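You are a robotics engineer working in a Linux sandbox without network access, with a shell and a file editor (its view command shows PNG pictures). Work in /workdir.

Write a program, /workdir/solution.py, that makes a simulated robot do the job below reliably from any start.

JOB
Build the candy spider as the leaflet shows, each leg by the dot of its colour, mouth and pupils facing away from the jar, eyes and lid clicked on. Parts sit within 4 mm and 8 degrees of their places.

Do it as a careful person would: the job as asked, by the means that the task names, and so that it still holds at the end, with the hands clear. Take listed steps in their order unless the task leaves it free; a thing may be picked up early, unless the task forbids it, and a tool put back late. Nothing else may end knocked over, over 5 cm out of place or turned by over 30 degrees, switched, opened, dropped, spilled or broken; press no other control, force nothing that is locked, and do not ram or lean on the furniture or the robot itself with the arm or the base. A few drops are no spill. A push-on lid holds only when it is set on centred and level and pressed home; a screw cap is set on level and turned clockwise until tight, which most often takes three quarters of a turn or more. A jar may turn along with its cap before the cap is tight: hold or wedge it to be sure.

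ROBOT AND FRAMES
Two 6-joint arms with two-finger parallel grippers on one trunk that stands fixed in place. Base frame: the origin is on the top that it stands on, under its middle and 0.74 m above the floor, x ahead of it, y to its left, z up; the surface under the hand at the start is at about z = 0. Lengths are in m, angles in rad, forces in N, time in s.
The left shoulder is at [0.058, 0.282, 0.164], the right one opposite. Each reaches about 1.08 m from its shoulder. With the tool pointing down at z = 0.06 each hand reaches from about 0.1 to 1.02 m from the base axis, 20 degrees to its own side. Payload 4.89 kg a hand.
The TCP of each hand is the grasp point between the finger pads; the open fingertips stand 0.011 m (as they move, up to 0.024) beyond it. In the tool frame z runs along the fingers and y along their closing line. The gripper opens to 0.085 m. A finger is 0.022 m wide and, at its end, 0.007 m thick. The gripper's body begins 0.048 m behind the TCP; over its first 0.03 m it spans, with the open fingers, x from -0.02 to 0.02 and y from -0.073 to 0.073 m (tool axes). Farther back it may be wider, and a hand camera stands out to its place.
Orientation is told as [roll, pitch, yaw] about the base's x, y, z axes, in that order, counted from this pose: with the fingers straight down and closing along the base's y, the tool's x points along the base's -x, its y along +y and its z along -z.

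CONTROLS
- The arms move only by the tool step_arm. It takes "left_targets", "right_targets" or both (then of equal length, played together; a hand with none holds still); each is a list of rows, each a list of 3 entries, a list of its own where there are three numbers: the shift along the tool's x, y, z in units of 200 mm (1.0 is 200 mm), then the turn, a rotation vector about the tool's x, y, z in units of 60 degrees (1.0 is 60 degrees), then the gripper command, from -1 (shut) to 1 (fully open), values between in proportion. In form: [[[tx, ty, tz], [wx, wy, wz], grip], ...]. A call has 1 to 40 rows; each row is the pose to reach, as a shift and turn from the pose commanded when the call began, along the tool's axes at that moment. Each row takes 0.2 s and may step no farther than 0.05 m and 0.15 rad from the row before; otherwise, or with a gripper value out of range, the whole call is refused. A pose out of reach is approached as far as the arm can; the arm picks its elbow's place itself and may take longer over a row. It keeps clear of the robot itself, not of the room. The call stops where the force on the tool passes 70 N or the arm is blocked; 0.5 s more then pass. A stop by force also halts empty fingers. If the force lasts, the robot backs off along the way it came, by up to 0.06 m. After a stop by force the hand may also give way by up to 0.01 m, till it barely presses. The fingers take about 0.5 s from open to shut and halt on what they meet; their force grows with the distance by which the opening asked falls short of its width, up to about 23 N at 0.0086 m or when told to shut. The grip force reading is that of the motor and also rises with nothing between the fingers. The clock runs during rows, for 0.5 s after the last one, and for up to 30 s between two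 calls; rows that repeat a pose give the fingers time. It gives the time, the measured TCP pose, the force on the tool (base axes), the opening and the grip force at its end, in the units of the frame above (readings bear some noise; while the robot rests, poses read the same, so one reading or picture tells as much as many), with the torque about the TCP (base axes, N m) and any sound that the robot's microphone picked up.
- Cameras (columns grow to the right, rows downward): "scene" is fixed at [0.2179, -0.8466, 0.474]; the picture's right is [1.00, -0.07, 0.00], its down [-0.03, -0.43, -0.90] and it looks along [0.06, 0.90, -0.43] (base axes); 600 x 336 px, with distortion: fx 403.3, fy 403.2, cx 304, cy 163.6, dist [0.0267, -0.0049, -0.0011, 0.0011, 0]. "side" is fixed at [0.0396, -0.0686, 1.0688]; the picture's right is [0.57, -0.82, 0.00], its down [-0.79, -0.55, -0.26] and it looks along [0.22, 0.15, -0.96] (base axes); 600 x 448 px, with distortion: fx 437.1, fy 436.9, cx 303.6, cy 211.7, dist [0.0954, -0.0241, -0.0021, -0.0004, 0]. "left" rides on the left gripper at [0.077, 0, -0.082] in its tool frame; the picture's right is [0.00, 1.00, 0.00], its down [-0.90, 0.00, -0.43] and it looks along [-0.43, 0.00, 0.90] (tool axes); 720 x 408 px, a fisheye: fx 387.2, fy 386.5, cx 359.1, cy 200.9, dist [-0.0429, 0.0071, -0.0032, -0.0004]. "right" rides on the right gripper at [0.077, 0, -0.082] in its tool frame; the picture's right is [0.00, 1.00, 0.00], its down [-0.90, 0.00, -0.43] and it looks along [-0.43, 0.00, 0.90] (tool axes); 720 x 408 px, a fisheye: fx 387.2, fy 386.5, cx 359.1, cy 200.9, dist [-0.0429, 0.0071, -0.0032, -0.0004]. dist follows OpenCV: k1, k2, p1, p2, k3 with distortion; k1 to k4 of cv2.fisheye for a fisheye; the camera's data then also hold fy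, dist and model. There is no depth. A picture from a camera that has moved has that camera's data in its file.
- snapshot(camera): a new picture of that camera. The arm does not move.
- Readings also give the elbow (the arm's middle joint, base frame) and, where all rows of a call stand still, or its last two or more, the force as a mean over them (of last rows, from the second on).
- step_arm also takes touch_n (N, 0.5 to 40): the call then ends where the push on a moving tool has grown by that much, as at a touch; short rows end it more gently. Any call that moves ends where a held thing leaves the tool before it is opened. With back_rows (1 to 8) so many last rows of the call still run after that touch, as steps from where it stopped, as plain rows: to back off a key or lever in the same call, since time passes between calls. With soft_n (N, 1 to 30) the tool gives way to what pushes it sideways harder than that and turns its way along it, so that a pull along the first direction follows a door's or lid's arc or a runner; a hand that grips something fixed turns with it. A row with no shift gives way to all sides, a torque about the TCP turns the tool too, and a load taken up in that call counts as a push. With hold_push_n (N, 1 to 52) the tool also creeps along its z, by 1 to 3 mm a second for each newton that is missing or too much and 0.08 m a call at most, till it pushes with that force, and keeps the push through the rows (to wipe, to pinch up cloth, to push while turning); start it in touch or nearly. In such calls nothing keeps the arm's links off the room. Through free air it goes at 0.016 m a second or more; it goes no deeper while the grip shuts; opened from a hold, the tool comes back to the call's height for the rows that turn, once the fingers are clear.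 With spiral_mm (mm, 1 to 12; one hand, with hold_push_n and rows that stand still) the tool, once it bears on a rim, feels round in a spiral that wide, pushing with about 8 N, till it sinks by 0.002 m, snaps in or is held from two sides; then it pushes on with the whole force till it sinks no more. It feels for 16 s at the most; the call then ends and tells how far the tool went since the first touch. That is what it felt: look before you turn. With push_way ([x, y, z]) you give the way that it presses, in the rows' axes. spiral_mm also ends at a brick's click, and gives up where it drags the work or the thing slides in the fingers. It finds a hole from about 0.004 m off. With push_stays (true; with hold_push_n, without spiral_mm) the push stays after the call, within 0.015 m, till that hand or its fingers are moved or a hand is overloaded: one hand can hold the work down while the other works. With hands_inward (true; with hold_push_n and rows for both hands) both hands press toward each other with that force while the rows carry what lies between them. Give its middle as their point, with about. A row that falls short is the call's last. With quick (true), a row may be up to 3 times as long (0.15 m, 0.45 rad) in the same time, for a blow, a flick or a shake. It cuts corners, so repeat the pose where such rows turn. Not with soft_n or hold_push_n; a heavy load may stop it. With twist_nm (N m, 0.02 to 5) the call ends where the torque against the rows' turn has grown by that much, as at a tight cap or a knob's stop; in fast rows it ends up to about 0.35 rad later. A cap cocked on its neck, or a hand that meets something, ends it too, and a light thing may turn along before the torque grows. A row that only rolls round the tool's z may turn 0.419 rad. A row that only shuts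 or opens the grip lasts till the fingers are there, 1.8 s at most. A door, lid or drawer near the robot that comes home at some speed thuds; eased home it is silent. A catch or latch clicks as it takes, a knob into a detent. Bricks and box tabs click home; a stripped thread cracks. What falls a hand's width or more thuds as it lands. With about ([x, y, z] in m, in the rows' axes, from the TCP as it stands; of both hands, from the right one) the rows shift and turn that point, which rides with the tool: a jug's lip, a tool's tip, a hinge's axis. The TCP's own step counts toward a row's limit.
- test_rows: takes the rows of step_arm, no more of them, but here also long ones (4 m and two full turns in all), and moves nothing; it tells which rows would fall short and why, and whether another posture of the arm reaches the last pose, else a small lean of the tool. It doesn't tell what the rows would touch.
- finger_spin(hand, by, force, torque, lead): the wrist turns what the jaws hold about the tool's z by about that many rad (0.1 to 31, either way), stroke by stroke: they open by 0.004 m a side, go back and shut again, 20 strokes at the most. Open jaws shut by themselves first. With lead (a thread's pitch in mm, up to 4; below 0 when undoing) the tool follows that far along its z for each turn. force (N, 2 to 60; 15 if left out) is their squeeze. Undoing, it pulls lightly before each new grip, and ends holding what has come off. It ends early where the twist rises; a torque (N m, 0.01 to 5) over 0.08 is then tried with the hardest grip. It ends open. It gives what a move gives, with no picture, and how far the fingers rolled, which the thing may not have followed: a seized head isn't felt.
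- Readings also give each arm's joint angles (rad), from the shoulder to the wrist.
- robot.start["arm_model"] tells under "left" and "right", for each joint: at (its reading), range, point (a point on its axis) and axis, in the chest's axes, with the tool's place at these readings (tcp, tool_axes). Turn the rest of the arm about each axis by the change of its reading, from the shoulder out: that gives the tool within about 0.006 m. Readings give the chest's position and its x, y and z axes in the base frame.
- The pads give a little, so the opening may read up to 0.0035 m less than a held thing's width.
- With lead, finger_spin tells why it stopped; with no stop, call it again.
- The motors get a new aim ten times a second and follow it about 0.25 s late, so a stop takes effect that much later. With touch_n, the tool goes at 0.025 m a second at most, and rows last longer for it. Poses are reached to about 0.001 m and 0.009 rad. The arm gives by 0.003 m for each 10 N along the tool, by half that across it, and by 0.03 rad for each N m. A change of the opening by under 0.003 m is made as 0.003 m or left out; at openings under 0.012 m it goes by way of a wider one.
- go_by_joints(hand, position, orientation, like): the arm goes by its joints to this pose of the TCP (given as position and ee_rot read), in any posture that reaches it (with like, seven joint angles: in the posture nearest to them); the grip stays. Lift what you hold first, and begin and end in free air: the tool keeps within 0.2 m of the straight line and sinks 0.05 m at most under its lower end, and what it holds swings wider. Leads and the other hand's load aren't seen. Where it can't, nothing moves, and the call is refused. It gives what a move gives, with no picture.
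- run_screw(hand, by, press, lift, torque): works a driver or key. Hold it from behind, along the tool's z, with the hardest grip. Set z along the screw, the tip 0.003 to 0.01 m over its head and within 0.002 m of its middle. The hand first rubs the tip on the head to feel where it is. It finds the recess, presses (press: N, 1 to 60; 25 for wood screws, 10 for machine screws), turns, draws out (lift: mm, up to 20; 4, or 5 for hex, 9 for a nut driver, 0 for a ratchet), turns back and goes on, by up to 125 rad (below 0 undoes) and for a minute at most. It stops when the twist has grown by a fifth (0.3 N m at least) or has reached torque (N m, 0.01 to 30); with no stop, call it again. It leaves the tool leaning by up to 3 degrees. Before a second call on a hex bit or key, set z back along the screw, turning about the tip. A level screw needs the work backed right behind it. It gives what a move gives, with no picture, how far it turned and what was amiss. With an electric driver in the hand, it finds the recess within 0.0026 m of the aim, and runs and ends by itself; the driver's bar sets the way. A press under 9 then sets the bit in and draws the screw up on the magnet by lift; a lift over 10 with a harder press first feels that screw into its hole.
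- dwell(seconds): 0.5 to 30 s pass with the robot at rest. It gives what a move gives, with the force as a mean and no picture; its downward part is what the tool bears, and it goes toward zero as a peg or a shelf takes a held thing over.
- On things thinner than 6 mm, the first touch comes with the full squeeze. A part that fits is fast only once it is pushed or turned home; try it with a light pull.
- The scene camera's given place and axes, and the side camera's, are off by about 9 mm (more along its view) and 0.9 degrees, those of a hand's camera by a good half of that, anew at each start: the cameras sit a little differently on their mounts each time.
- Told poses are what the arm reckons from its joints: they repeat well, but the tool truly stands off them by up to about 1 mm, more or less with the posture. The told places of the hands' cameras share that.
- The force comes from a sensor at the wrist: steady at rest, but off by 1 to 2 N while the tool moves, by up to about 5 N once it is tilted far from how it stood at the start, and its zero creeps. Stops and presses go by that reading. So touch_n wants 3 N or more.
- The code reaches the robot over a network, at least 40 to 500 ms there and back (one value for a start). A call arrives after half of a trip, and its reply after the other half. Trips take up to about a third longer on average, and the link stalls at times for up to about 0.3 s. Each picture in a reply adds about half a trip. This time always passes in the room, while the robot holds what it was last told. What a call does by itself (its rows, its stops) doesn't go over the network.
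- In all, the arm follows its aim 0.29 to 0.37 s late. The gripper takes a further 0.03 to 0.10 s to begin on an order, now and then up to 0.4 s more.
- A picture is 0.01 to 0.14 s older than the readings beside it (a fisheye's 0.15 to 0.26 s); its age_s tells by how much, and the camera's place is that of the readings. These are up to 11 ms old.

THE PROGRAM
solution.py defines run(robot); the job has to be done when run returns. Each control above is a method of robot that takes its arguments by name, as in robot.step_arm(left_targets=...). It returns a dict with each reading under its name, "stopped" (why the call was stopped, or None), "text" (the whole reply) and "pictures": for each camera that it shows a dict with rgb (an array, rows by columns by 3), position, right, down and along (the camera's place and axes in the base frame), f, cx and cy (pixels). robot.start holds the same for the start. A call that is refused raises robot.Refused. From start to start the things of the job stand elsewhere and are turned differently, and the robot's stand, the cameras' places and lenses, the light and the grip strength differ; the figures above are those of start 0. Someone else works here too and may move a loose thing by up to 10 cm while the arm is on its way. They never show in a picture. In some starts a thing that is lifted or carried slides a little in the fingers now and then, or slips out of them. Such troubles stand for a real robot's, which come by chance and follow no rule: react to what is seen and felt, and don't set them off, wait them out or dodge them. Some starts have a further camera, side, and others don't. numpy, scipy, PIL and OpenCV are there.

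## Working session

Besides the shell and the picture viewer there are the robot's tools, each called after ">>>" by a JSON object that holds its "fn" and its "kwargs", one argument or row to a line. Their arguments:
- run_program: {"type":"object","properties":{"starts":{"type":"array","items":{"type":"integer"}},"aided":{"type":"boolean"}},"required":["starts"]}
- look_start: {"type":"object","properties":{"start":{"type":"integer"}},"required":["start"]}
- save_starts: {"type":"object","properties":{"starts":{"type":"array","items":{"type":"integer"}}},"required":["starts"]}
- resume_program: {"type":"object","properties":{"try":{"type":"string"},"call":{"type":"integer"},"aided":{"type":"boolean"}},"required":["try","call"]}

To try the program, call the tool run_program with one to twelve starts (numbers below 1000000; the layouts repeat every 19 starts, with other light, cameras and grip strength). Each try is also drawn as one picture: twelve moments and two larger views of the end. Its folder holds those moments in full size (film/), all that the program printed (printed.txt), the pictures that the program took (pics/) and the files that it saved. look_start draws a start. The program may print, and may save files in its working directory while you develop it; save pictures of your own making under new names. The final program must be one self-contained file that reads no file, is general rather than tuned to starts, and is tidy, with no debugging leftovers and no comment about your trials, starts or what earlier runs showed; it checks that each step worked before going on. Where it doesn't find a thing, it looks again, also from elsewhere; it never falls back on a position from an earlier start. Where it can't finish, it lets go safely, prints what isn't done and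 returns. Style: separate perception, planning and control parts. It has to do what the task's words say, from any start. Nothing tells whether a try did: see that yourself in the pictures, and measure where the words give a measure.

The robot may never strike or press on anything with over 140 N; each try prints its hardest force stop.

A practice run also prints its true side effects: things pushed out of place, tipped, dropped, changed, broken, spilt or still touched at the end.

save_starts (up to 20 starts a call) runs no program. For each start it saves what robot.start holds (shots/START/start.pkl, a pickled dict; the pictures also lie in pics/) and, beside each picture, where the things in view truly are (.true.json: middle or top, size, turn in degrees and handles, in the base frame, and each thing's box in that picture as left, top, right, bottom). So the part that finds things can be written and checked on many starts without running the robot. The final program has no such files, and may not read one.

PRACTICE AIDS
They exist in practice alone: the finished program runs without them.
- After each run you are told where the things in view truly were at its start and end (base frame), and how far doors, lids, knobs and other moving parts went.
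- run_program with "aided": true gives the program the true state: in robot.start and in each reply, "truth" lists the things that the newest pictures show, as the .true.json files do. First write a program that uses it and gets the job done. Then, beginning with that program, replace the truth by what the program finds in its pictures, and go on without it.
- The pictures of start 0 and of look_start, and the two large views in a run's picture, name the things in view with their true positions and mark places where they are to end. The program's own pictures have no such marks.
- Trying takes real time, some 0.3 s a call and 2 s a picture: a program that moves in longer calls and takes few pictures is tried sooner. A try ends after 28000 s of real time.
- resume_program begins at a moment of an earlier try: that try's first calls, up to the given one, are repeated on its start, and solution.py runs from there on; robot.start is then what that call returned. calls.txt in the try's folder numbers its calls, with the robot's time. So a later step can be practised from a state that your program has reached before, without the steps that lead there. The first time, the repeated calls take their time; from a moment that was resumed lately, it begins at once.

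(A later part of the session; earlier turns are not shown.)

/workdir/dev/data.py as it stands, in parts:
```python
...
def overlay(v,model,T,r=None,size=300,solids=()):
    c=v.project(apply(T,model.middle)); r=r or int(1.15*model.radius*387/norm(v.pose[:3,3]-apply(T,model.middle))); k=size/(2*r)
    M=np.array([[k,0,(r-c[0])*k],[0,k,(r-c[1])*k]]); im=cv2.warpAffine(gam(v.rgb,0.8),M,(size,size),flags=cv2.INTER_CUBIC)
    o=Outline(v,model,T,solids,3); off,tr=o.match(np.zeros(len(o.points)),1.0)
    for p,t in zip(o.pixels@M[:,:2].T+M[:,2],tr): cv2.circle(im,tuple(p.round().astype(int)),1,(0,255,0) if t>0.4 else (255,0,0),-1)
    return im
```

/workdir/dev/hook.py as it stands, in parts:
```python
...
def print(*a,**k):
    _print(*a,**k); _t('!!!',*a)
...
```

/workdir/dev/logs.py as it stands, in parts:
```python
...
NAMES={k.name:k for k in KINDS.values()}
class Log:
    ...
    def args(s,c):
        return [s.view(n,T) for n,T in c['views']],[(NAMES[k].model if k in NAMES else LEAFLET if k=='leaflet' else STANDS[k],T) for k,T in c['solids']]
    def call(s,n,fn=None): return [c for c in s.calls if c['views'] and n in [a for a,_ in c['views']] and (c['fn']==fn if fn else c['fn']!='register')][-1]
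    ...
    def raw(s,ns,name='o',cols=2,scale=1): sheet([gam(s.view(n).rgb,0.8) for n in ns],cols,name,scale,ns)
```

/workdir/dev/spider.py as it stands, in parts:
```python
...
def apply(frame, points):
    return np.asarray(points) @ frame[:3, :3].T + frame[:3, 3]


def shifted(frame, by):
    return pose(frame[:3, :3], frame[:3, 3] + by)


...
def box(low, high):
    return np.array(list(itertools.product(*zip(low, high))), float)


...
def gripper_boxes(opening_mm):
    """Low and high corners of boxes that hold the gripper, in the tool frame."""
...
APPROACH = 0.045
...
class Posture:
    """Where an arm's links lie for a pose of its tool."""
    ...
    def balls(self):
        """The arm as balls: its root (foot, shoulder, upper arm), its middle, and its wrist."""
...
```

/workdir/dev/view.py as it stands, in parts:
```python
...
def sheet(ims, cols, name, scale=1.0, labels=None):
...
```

```bash
cd /workdir && for s in 1 2 3; do echo "-- $s"; grep -E '^== |lower short' runs/018_start$s/trace.txt | sed -E 's/ \(call.*//; s/  lower short ([-0-9.]+).*/\1/' | tr '\n' ' ' | sed 's/== /\n/g' | head -16; done; grep -v '^    #' runs/018_start2/trace.txt | cut -c1-190 | awk '/^== head/{f=1} /^== left eye/{f=0} f' | grep -v '  register' | head -90
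```

```text
-- 1

jar 2.3 
lid 0.7 
orange leg at -73 degrees -0.2 
orange leg at -107 degrees -0.4 
orange leg at 73 degrees 0.7 
orange leg at 107 degrees 15.4 15.6 13.5 15.2 15.6 0.6 
purple leg at 39 degrees 0.0 
purple leg at -39 degrees 0.1 
purple leg at 141 degrees 0.3 
purple leg at -141 degrees 13.1 0.4 
head 0.4 
left eye 1.5 
left eye 10.0 10.9 11.4 10.6 9.9 10.5 5.2 
left eye 1.8 
right eye 
-- 2

jar 2.5 
lid 6.3 
lid 6.2 
lid 6.3 
lid 6.3 
lid 6.2 
lid 
lid 1.5 
orange leg at -73 degrees -0.2 
orange leg at -107 degrees 0.3 
orange leg at 73 degrees 0.2 
orange leg at 107 degrees 0.0 
purple leg at 39 degrees 0.0 
purple leg at -39 degrees 0.5 
purple leg at 141 degrees 0.1 
-- 3

jar 2.7 2.7 17.5 2.9 
lid 0.4 
orange leg at -73 degrees -0.1 
orange leg at -107 degrees 0.7 
orange leg at 73 degrees 0.3 
orange leg at 107 degrees 0.3 
purple leg at 39 degrees 15.5 15.1 14.8 -0.0 
purple leg at -39 degrees 0.8 
purple leg at 141 degrees -0.0 
purple leg at -141 degrees 0.3 
head -0.3 
left eye 1.0 
left eye 12.1 11.7 10.9 11.5 11.4 9.5 5.3 
left eye 1.8 
right eye 4.7 
== head (call 407, 473s)
  locate head [411, 413, 416] at [0.2769 0.256  0.0391] tilt 0 s0.63 m0.92 ERR [-0.1  0.  -0.9] yaw 0.5 tilt 0.1/0 0.9s
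  choose head of 1: left cl [1. 0. 0.] po [ 0.  0. -1.] at [0.    0.    0.029] open 0.072 goal [ 0.24  -0.11   0.028] tilt 0 0.3s
  confirm head [419] d [-0.5 -0.9  0.5] s0.69 ERR [-0.5 -0.8 -0.4] yaw 0.5 tilt 0.3/0
  refit head [427, 428] d [ 0.1  0.4 -0.7] r [1.4 0.1 0.3] s0.37 ERR [-0.4 -1.1 -0.3] yaw 0.2 tilt 1.6/0
  misfit head 3.0mm 1.5deg tip [-0.2  0.9  3. ] rot [1.5 0.2 0.2]
  lower short 14.8 1.2s
  refit head [432, 433] d [ 0.1  0.3 -1. ] r [-0.7  0.   0.2] s0.37 ERR [-0.4 -0.6 -1.3] yaw 0.7 tilt 2.1/4
  misfit head 14.0mm 2.2deg tip [ 0.1 -0.8 14. ] rot [-2.2 -0.1 -0.3]
  refit head [435, 436] d [ 0.  -0.  -1.1] r [-1.3  0.2  0.1] s0.35 ERR [-0.4 -0.1 -0.4] yaw 0.6 tilt 2.8/4
  misfit head 0.1mm 2.9deg tip [-0.2 -1.7 -0. ] rot [-2.9  0.2 -0.4]
  refit head [439, 440] d [ 0.1  0.2 -0.7] r [-1.3 -0.   0.1] s0.39 ERR [-0.4 -1.3 -0.5] yaw 0.1 tilt 0.4/1
  misfit head 0.9mm 0.3deg tip [0.2 0.1 0.9] rot [ 0.1 -0.3  0. ]
!!! head: the left hand fell short of its aim
  choose head of 48: None 0.2s
  choose head of 48: None 0.2s
!!! head: the left hand fell short of its aim
  choose head of 48: None 0.1s
  choose head of 48: None 0.1s
  lower short 25.4 2.0s
  locate head [450, 452, 454] at [ 0.2396 -0.109   0.0429] tilt 0 s0.49 m0.62 ERR [-0.4  0.  -3.1] yaw -1.5 tilt 0.0/0 0.8s
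== head (call 454, 535s)
  choose head of 1: right cl [1. 0. 0.] po [ 0.  0. -1.] at [0.    0.    0.029] open 0.072 goal [ 0.24  -0.11   0.028] tilt 0 0.6s
  confirm head [459] d [0.7 0.6 1.2] s0.50 ERR [ 0.3  0.6 -1.9] yaw -1.2 tilt 0.1/0
  refit head [467, 468] d [-0.   2.   1.3] r [0.7 0.3 1.1] s0.41 ERR [-0.2 -1.3 -0.4] yaw 0.2 tilt 0.8/0
  misfit head 5.4mm 1.5deg tip [-0.1  2.5  4.9] rot [0.8 0.3 1.3]
  refit head [471, 472] d [0.1 2.8 1.4] r [1.6 0.1 1.4] s0.42 ERR [ 0.1 -2.  -1. ] yaw 0.1 tilt 0.9/1
  misfit head 1.0mm 1.0deg tip [0.  1.4 0.4] rot [ 0.9 -0.3  0.1]
  lower short 15.1 1.0s
  refit head [476, 477] d [-0.   3.2  1.7] r [2.1 0.3 1.3] s0.47 ERR [ 0.4 -2.4 -0.5] yaw 0.0 tilt 0.3/2
  misfit head 15.0mm 0.5deg tip [-0.7  0.4 14.9] rot [0.5 0.1 0.1]
  refit head [479, 480] d [ 0.  -0.3 -0.1] r [-0.1 -0.1  0. ] s0.42 ERR [ 0.2 -2.4 -0.8] yaw 0.0 tilt 0.2/2
  misfit head 0.6mm 0.4deg tip [-0.5  0.3 -0.4] rot [0.4 0.  0.1]
  lower short 15.4 0.9s
  refit head [483, 484] d [ 0.   0.1 -0.1] r [ 0.4 -0.1  0. ] s0.46 ERR [ 0.5 -2.6 -0.5] yaw 0.1 tilt 0.8/2
  misfit head 14.9mm 1.0deg tip [ 0.5  0.7 14.9] rot [1.  0.1 0.1]
  refit head [486, 487] d [ 0.  -0.1 -0.4] r [ 0.2 -0.   0. ] s0.44 ERR [ 0.4 -2.5 -0.9] yaw 0.0 tilt 0.5/2
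  misfit head 2.0mm 0.7deg tip [ 1.9  0.4 -0.5] rot [0.7 0.1 0. ]
  lower short 15.3 1.1s
  refit head [491, 492] d [ 0.  -0.1 -0.3] r [0.5 0.  0.1] s0.46 ERR [ 0.3 -1.5 -0.5] yaw 0.1 tilt 0.3/2
  misfit head 15.0mm 0.6deg tip [-1.6 -0.3 14.9] rot [0.5 0.2 0.2]
  refit head [494, 495] d [ 0.1 -0.  -0.1] r [ 0.3 -0.1  0.1] s0.43 ERR [ 0.3 -1.9 -0.7] yaw 0.1 tilt 0.1/2
  misfit head 2.7mm 0.4deg tip [-2.7 -0.3 -0.3] rot [0.4 0.1 0.1]
  refit head [497, 498] d [ 0.1  0.  -0.2] r [ 0.5 -0.2  0. ] s0.44 ERR [-0.6 -2.2 -0. ] yaw 0.0 tilt 0.3/2
  misfit head 0.7mm 0.6deg tip [ 0.1  0.2 -0.7] rot [0.6 0.1 0.1]
  lower short 15.2 1.0s
  refit head [501, 502] d [ 0.1  0.  -0.2] r [ 0.5 -0.1  0.1] s0.47 ERR [-0.1 -1.8 -0.6] yaw 0.1 tilt 0.3/2
  misfit head 14.7mm 0.6deg tip [ 0.9 -0.3 14.6] rot [0.6 0.1 0.2]
  refit head [504, 505] d [ 0.1  0.  -0.2] r [ 0.3 -0.1  0. ] s0.44 ERR [-0.4 -2.1 -0.8] yaw 0.0 tilt 0.1/2
  misfit head 1.8mm 0.4deg tip [ 1.3  1.3 -0.5] rot [0.4 0.1 0.1]
  lower short 15.0 1.0s
  refit head [508, 509] d [-0.  -0.1 -0.1] r [0.2 0.2 0.1] s0.46 ERR [ 0.4 -2.1 -0.7] yaw 0.1 tilt 0.4/2
  misfit head 14.7mm 0.5deg tip [-0.7 -1.3 14.6] rot [0.3 0.4 0.2]
  refit head [511, 512] d [ 0.1 -0.  -0.1] r [ 0.4 -0.2  0. ] s0.44 ERR [-0.  -2.2 -0.6] yaw 0.0 tilt 0.2/2
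  misfit head 2.4mm 0.5deg tip [-0.1 -2.1 -0.3] rot [0.5 0.1 0.1]
  refit head [514, 515] d [ 0.  -0.1 -0.2] r [0.  0.  0.1] s0.44 ERR [-0.6 -2.   0.2] yaw 0.1 tilt 0.3/2
  misfit head 0.8mm 0.3deg tip [ 0.2 -0.5 -0.5] rot [0.1 0.2 0.2]
  lower short 15.2 0.9s
  refit head [518, 519] d [ 0.1  0.  -0.2] r [ 0.3 -0.1  0.1] s0.44 ERR [-0.3 -1.9 -0.6] yaw 0.1 tilt 0.1/2
  misfit head 14.8mm 0.4deg tip [ 0.1  0.8 14.8] rot [0.4 0.1 0.2]
!!! head: the part doesn't go in
  choose head of 48: right cl [ 1.   -0.03  0.  ] po [ 0.   -0.04 -1.  ] at [-0.    -0.003  0.028] open 0.048 goal [ 0.314 -0.41   0.021] tilt 0 0.0s
  lower short 4.1 1.4s
== head (call 526, 598s)
  locate head [530, 532, 534] at [ 0.314  -0.4138  0.0393] tilt 0 s0.64 m1.04 ERR [-0.   0.2 -0.7] yaw 0.2 tilt 0.0/0 0.8s
  choose head of 1: right cl [-1.  0.  0.] po [ 0.  0. -1.] at [0.    0.    0.029] open 0.072 goal [ 0.24  -0.11   0.028] tilt 0 0.3s
  confirm head [538] d [-0.4 -0.8  0.5] s0.71 ERR [-0.4 -0.7 -0.2] yaw 0.2 tilt 0.1/0
  refit head [547, 548] d [-0.4  0.2 -0.4] r [-0.3 -0.3 -0.2] s0.40 ERR [ 0.6  0.8 -0.8] yaw -0.2 tilt 0.7/1
  misfit head 3.8mm 0.7deg tip [-0.7  0.8  3.5] rot [-0.6 -0.3 -0. ]
  lower short 0.2 1.5s
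  refit head [551, 552] d [-0.2  0.6 -0.7] r [ 0.  -0.6 -0.4] s0.53 ERR [ 0.2  0.3 -0.9] yaw -0.4 tilt 0.8/1
  misfit head 0.9mm 0.8deg tip [ 0.2  0.4 -0.5] rot [-0.4 -0.7 -0.2]
  refit head [555, 556] d [-0.3  0.3 -1. ] r [-0.1  0.8 -0. ] s0.64 ERR [ 0.1  0.5 -0.3] yaw -0.3 tilt 0.8/0
  misfit head 1.1mm 0.8deg tip [-0.8  0.2 -1. ] rot [-0.1  0.8 -0. ]
```

```bash
cd /workdir && ./py - <<'EOF'
from logs import *
L=Log('018_start1')
for n,stop in ((576,[0.3084,-0.323,0.0275]),(591,[0.3014,-0.3197,0.0312]),(606,[0.3096,-0.3243,0.0275]),(622,[0.3043,-0.3222,0.0281])):
    e=L.pics[n]; T=e['tool'].copy(); goal=shifted(T,APPROACH*T[:3,2]); T[:3,3]=stop
    print(n,'axes x',T[:3,0].round(2),'y',T[:3,1].round(2),'z',T[:3,2].round(2),'short',((goal-T)[:3,3]@T[:3,:3]*1000).round(1))
    B=gripper_boxes(46)
    print('   lowest at goal', [round(apply(goal,box(*b))[:,2].min()*1000-6,1) for b in B])
    P=Posture('right',goal); print('   limbs',(np.vstack(P.balls[1:])[:,2]-np.vstack(P.balls[1:])[:,3]).min())
L.raw([576,591,606,622])
EOF
grep -B3 -A3 '#64[89] \|#65[0-2] ' runs/018_start1/trace.txt | cut -c1-200
```

```text
576 axes x [-0.32  0.27  0.91] y [ 0.52  0.85 -0.07] z [-0.79  0.45 -0.41] short [-0.6  0.   6.1]
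   lowest at goal [np.float64(17.3), np.float64(22.8), np.float64(1.5), np.float64(110.2), np.float64(-0.8), np.float64(2.8), np.float64(0.3), np.float64(3.9), np.float64(2.3), np.float64(6.4), np.float64(7.8), np.float64(13.0), np.float64(14.5), np.float64(18.9)]
   limbs 0.04325018664222586
591 axes x [ 0.6  -0.44 -0.67] y [-0.56 -0.83  0.04] z [-0.57  0.34 -0.74] short [-0.7  0.2  1.7]
   lowest at goal [np.float64(44.9), np.float64(71.9), np.float64(105.3), np.float64(21.2), np.float64(5.1), np.float64(2.7), np.float64(4.1), np.float64(1.8), np.float64(8.6), np.float64(6.0), np.float64(28.5), np.float64(25.0), np.float64(42.6), np.float64(39.7)]
   limbs 0.09612068455287012
606 axes x [-0.29  0.27  0.92] y [ 0.53  0.85 -0.08] z [-0.8   0.46 -0.39] short [-0.9 -0.2  4.2]
   lowest at goal [np.float64(15.6), np.float64(19.5), np.float64(-1.1), np.float64(108.9), np.float64(-0.3), np.float64(4.1), np.float64(0.9), np.float64(5.3), np.float64(2.7), np.float64(7.6), np.float64(6.7), np.float64(13.2), np.float64(12.6), np.float64(18.1)]
   limbs 0.039825473816137165
622 axes x [-0.42  0.3   0.85] y [ 0.55  0.84 -0.03] z [-0.72  0.46 -0.52] short [-0.3  0.2  3.1]
   lowest at goal [np.float64(26.9), np.float64(38.6), np.float64(15.7), np.float64(118.3), np.float64(1.0), np.float64(2.5), np.float64(1.5), np.float64(3.0), np.float64(4.4), np.float64(6.1), np.float64(14.6), np.float64(16.8), np.float64(24.1), np.float64(25.9)]
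   limbs 0.05987919578155491
  locate eye [641, 643, 645, 647] at [ 0.1937 -0.2127  0.0112] tilt 0 s0.18 m0.22 ERR [-95.3 100.3  -5.8] yaw 128.6 tilt 0.0/90 0.4s
  choose eye of 1: None 0.0s
  choose eye of 48: right cl [0.97 0.26 0.  ] po [ 0.13 -0.48 -0.87] at [-0.003  0.01   0.029] open 0.046 goal [ 0.283 -0.39   0.006] tilt 0 0.1s
    #648 r n33 t1524 [ 0.3382 -0.3434  0.0494] F [-2.9  1.2  1.7] w 0.0852   
    #649 r n2 t1526 [ 0.3382 -0.3434  0.0494] F [-2.8  1.   1.7] w 0.046   
  confirm eye [650] d [ 0.2 -0.   0.5] s0.63 ERR [0.7 0.3 0.4] yaw 89.0 tilt 90.5/90
    #651 r n11 t1530 [ 0.3052 -0.3227  0.0279] F [-2.5  1.   1.2] w 0.046 {'touch_n': 5}  
    #652 r n2 t1531 [ 0.3054 -0.3225  0.0284] F [-2.9  0.9  1.7] w 0.0212   
    #653 r n4 t1533 [ 0.3051 -0.3227  0.0482] F [-1.9  0.9  1.2] w 0.0212   
    #654 r n34 t1540 [ 0.2861 -0.3795  0.0554] F [-1.4 -0.6  0.2] w 0.0212   
    #655 r n14 t1544 [ 0.286  -0.3797  0.0356] F [-1.6 -0.5  0.4] w 0.0212 {'touch_n': 3.5} stopped in row 13 (right hand): the force on the tool changed by as much as was  
```

View /workdir/v/o.png

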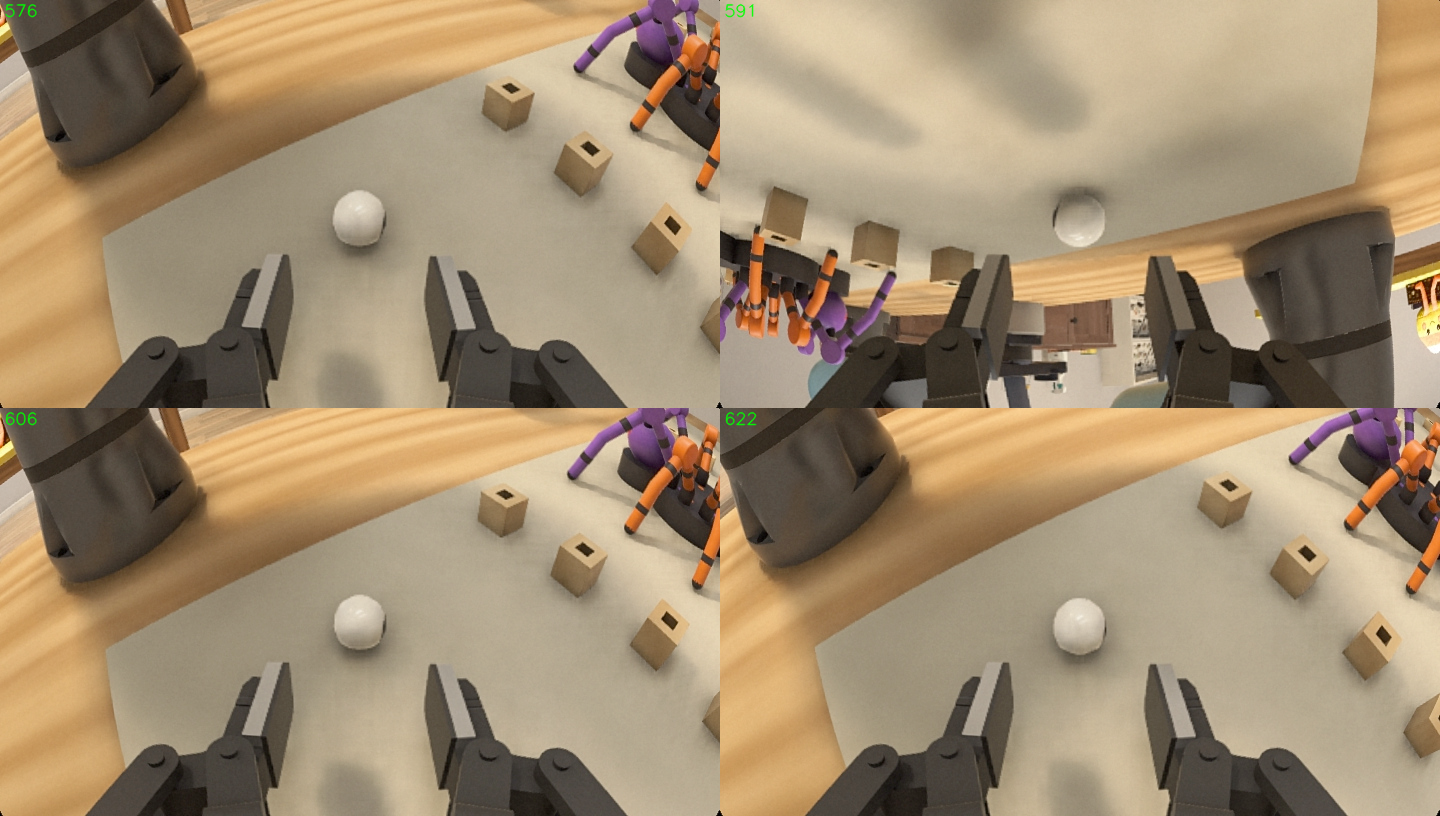

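```bash
cd /workdir && grep -n 'purple leg at 39' -A8 runs/018_start3/trace.txt | head -0; grep -v '^    #' runs/018_start3/trace.txt | cut -c1-190 | awk '/^== purple leg at 39/{f=1} /^== purple leg at -39/{f=0} f' | grep -v '  register' | head -24; grep -v '^    #' runs/018_start3/trace.txt | cut -c1-190 | awk '/^== jar/{f=1} /^== lid/{f=0} f' | grep -v '  register' ;./py - <<'EOF'
from logs import *
ims=[];lab=[]
for run,n in (('018_start1',198),('018_start1',134),('018_start2',471),('018_start2',427)):
    L=Log(run); c=L.call(n,'refit'); V,S=L.args(c)
    for v in V: ims.append(overlay(v,NAMES[c['kind']].model,c['out'],size=380,solids=S)); lab.append(v.n)
sheet(ims,4,'o',1,lab)
EOF
```

```text
== purple leg at 39 degrees (call 247, 262s)
  choose purple leg of 1: left cl [0. 1. 0.] po [ 0.  0. -1.] at [0.036 0.    0.071] open 0.036 goal [ 0.334 -0.036  0.028] tilt 0 0.0s
  confirm purple leg [251] d [0.1 0.1 0.1] s0.74 ERR [-0.1 -0.5 -0.2] yaw -0.0 tilt 0.0/0
  refit purple leg [260, 261] d [-1.3 -0.4  0.3] r [0.  1.9 0. ] s0.49 ERR [-1.5 -1.2  0. ] yaw 0.1 tilt 2.1/1
  misfit purple leg 4.5mm 2.0deg tip [-2.5 -0.6  5.9] rot [ 0.1  2.  -0. ]
  refit purple leg [264, 265] d [-1.2 -0.4  0.2] r [-0.   1.9  0. ] s0.50 ERR [-1.4 -1.2 -0.3] yaw 0.1 tilt 0.3/1
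  misfit purple leg 0.4mm 0.2deg tip [-0.4 -0.2  0. ] rot [-0.2  0.  -0. ]
  lower short 15.5 0.8s
  refit purple leg [268, 269] d [-1.3 -0.3  0.2] r [0.  1.9 0. ] s0.50 ERR [-0.8 -1.2  0.4] yaw 0.1 tilt 0.6/1
  misfit purple leg 14.7mm 0.5deg tip [-0.1 -0.4 15. ] rot [-0.3  0.4  0. ]
  refit purple leg [271, 272] d [-1.1 -0.3  0.3] r [0.  1.6 0. ] s0.51 ERR [-1.  -1.   0.2] yaw 0.1 tilt 0.4/1
  misfit purple leg 0.5mm 0.4deg tip [ 0.2 -0.2 -0.4] rot [-0.4  0.1 -0. ]
  lower short 15.1 0.8s
  refit purple leg [275, 276] d [-1.  -0.3  0.1] r [0.  1.6 0. ] s0.51 ERR [-0.8 -0.9  0.1] yaw 0.1 tilt 0.3/1
  misfit purple leg 14.5mm 0.4deg tip [ 0.7  0.4 14.5] rot [-0.3  0.  -0. ]
  refit purple leg [278, 279] d [-0.9 -0.3  0.2] r [0.  1.5 0. ] s0.50 ERR [-1.  -0.8 -0.1] yaw 0.1 tilt 0.2/1
  misfit purple leg 1.5mm 0.4deg tip [-0.   1.2  0.2] rot [-0.4 -0.1 -0. ]
  lower short 14.8 0.9s
  refit purple leg [282, 283] d [-1.  -0.3  0.3] r [0.  1.4 0. ] s0.48 ERR [-1.  -0.6  0.1] yaw 0.1 tilt 0.3/1
  misfit purple leg 14.5mm 0.5deg tip [ 1.  -0.8 14.4] rot [-0.5 -0.1 -0. ]
  refit purple leg [285, 286] d [-1.1 -0.3  0.4] r [0.  1.4 0. ] s0.49 ERR [-1.  -1.1  0.5] yaw 0.1 tilt 0.3/1
  misfit purple leg 2.5mm 0.6deg tip [ 2.2 -1.7 -0.3] rot [-0.5 -0.2 -0.1]
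  refit purple leg [288, 289] d [-0.9 -0.3  0.2] r [0.  1.4 0. ] s0.48 ERR [-0.7 -1.2  0.3] yaw 0.1 tilt 0.3/1
  misfit purple leg 0.5mm 0.6deg tip [-0.  -0.3 -0.6] rot [-0.5 -0.3 -0. ]
== jar (call 51, 56s)
  locate jar [54, 56, 59] at [ 0.4153 -0.4423  0.0441] tilt 0 s0.47 m0.81 ERR [ 0.3 -0.3  0.1] tilt 0.3/0 1.1s
  choose jar of 12: right cl [0.5  0.87 0.  ] po [ 0.  0. -1.] at [0.    0.    0.051] open 0.082 goal [ 0.382 -0.06   0.012] tilt 0 0.1s
  confirm jar [62] d [1.7 0.7 0.2] s0.42 ERR [2.  0.4 0.2] tilt 0.3/0
  refit jar [70, 71] d [-1.1  0.7  1.9] r [-1.8 -3.6 -0.1] s0.49 ERR [-2.7  0.2  2.1] tilt 3.9/0
  misfit jar 6.2mm 4.0deg tip [ 0.7 -0.   5.9] rot [-1.8 -3.5 -0.2]
  refit jar [74, 75] d [-1.2  0.8  1.5] r [1.  0.4 0.2] s0.48 ERR [-2.9 -0.   2.1] tilt 4.8/4
  misfit jar 0.2mm 4.8deg tip [-2.8  1.8 -0.1] rot [2.7 4.  0. ]
  refit jar [78, 79] d [-0.9  0.6  1.2] r [-2.1 -3.6  0.2] s0.48 ERR [-3.6  0.1  1.8] tilt 5.2/2
  misfit jar 0.7mm 5.2deg tip [ 3.  -2.6 -0.3] rot [-3.2 -4.1  0. ]
  refit jar [82, 83] d [ 0.2 -0.  -0.5] r [-0.2  0.1  0.4] s0.49 ERR [-2.6  0.   1.4] tilt 0.2/4
  misfit jar 1.0mm 0.2deg tip [ 0.3 -0.1 -0.9] rot [-0.2 -0.1  0.3]
  lower short 2.7 1.4s
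  refit jar [86, 87] d [-0.1  0.1  0.3] r [0.1 0.1 0.2] s0.43 ERR [-2.8  0.2  2.2] tilt 0.3/4
  misfit jar 3.0mm 0.2deg tip [-0.6  0.8  2.9] rot [ 0.2 -0.1  0.2]
  refit jar [89, 90] d [ 0.1  0.  -0.2] r [-0.1  0.1  0.2] s0.49 ERR [-2.8  0.2  1.9] tilt 0.1/4
  misfit jar 1.1mm 0.1deg tip [-0.8  0.6 -0.4] rot [-0.1 -0.   0.2]
  lower short 2.7 1.5s
  refit jar [93, 94] d [-0.2  0.1  0.4] r [ 0.3  0.4 -0.1] s0.44 ERR [-2.6  0.2  2.1] tilt 0.4/4
  misfit jar 3.0mm 0.4deg tip [-0.9  0.9  2.8] rot [ 0.3  0.2 -0.1]
  refit jar [96, 97] d [-0.1  0.3  0.6] r [1.2 1.1 0.1] s0.47 ERR [-3.6  0.5  2.5] tilt 1.6/4
  misfit jar 3.6mm 1.6deg tip [-2.2  2.4 -2.8] rot [1.3 1.  0.1]
  refit jar [100, 101] d [ 0.2 -0.  -0.5] r [-0.2  0.   0.2] s0.49 ERR [-2.9  0.   1.5] tilt 1.8/2
  misfit jar 1.0mm 1.8deg tip [ 1.3 -1.1 -0.8] rot [-1.4 -1.2  0.1]
  lower short 17.5 0.7s
  refit jar [105, 106] d [ 0.1  0.1 -0. ] r [-0.5  0.2  0.1] s0.48 ERR [-2.9  0.6  1.8] tilt 0.3/4
  misfit jar 17.3mm 0.4deg tip [ 0.4 -0.  17.3] rot [-0.3  0.3 -0.4]
  refit jar [108, 109] d [ 0.1 -0.1 -0.3] r [-0.1  0.   0.4] s0.50 ERR [-2.8  0.3  1.3] tilt 0.2/4
  misfit jar 2.4mm 0.1deg tip [ 2.2 -0.9 -0.2] rot [ 0.1  0.  -0.1]
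  refit jar [111, 112] d [ 0.  -0.  -0.1] r [-0.1  0.1  0.3] s0.51 ERR [-2.7  0.   1.6] tilt 0.2/4
  misfit jar 0.5mm 0.1deg tip [ 0.2 -0.3  0.2] rot [ 0.1  0.  -0.2]
  lower short 2.9 1.2s
  refit jar [115, 116] d [-0.   0.1  0.1] r [0.7 1.1 0.2] s0.43 ERR [-2.7 -0.   2.1] tilt 1.4/4
  misfit jar 2.8mm 1.4deg tip [-1.5  1.1  2.7] rot [ 0.9  1.1 -0.4]
  refit jar [119, 120] d [-2.4  0.4  0.3] r [-0.2  3.5 -0.2] s0.57 ERR [-2.3  0.3  0.7] tilt 3.4/0
  misfit jar 2.5mm 3.5deg tip [-4.7  0.3  0.3] rot [-0.2  3.5 -0.2]
```

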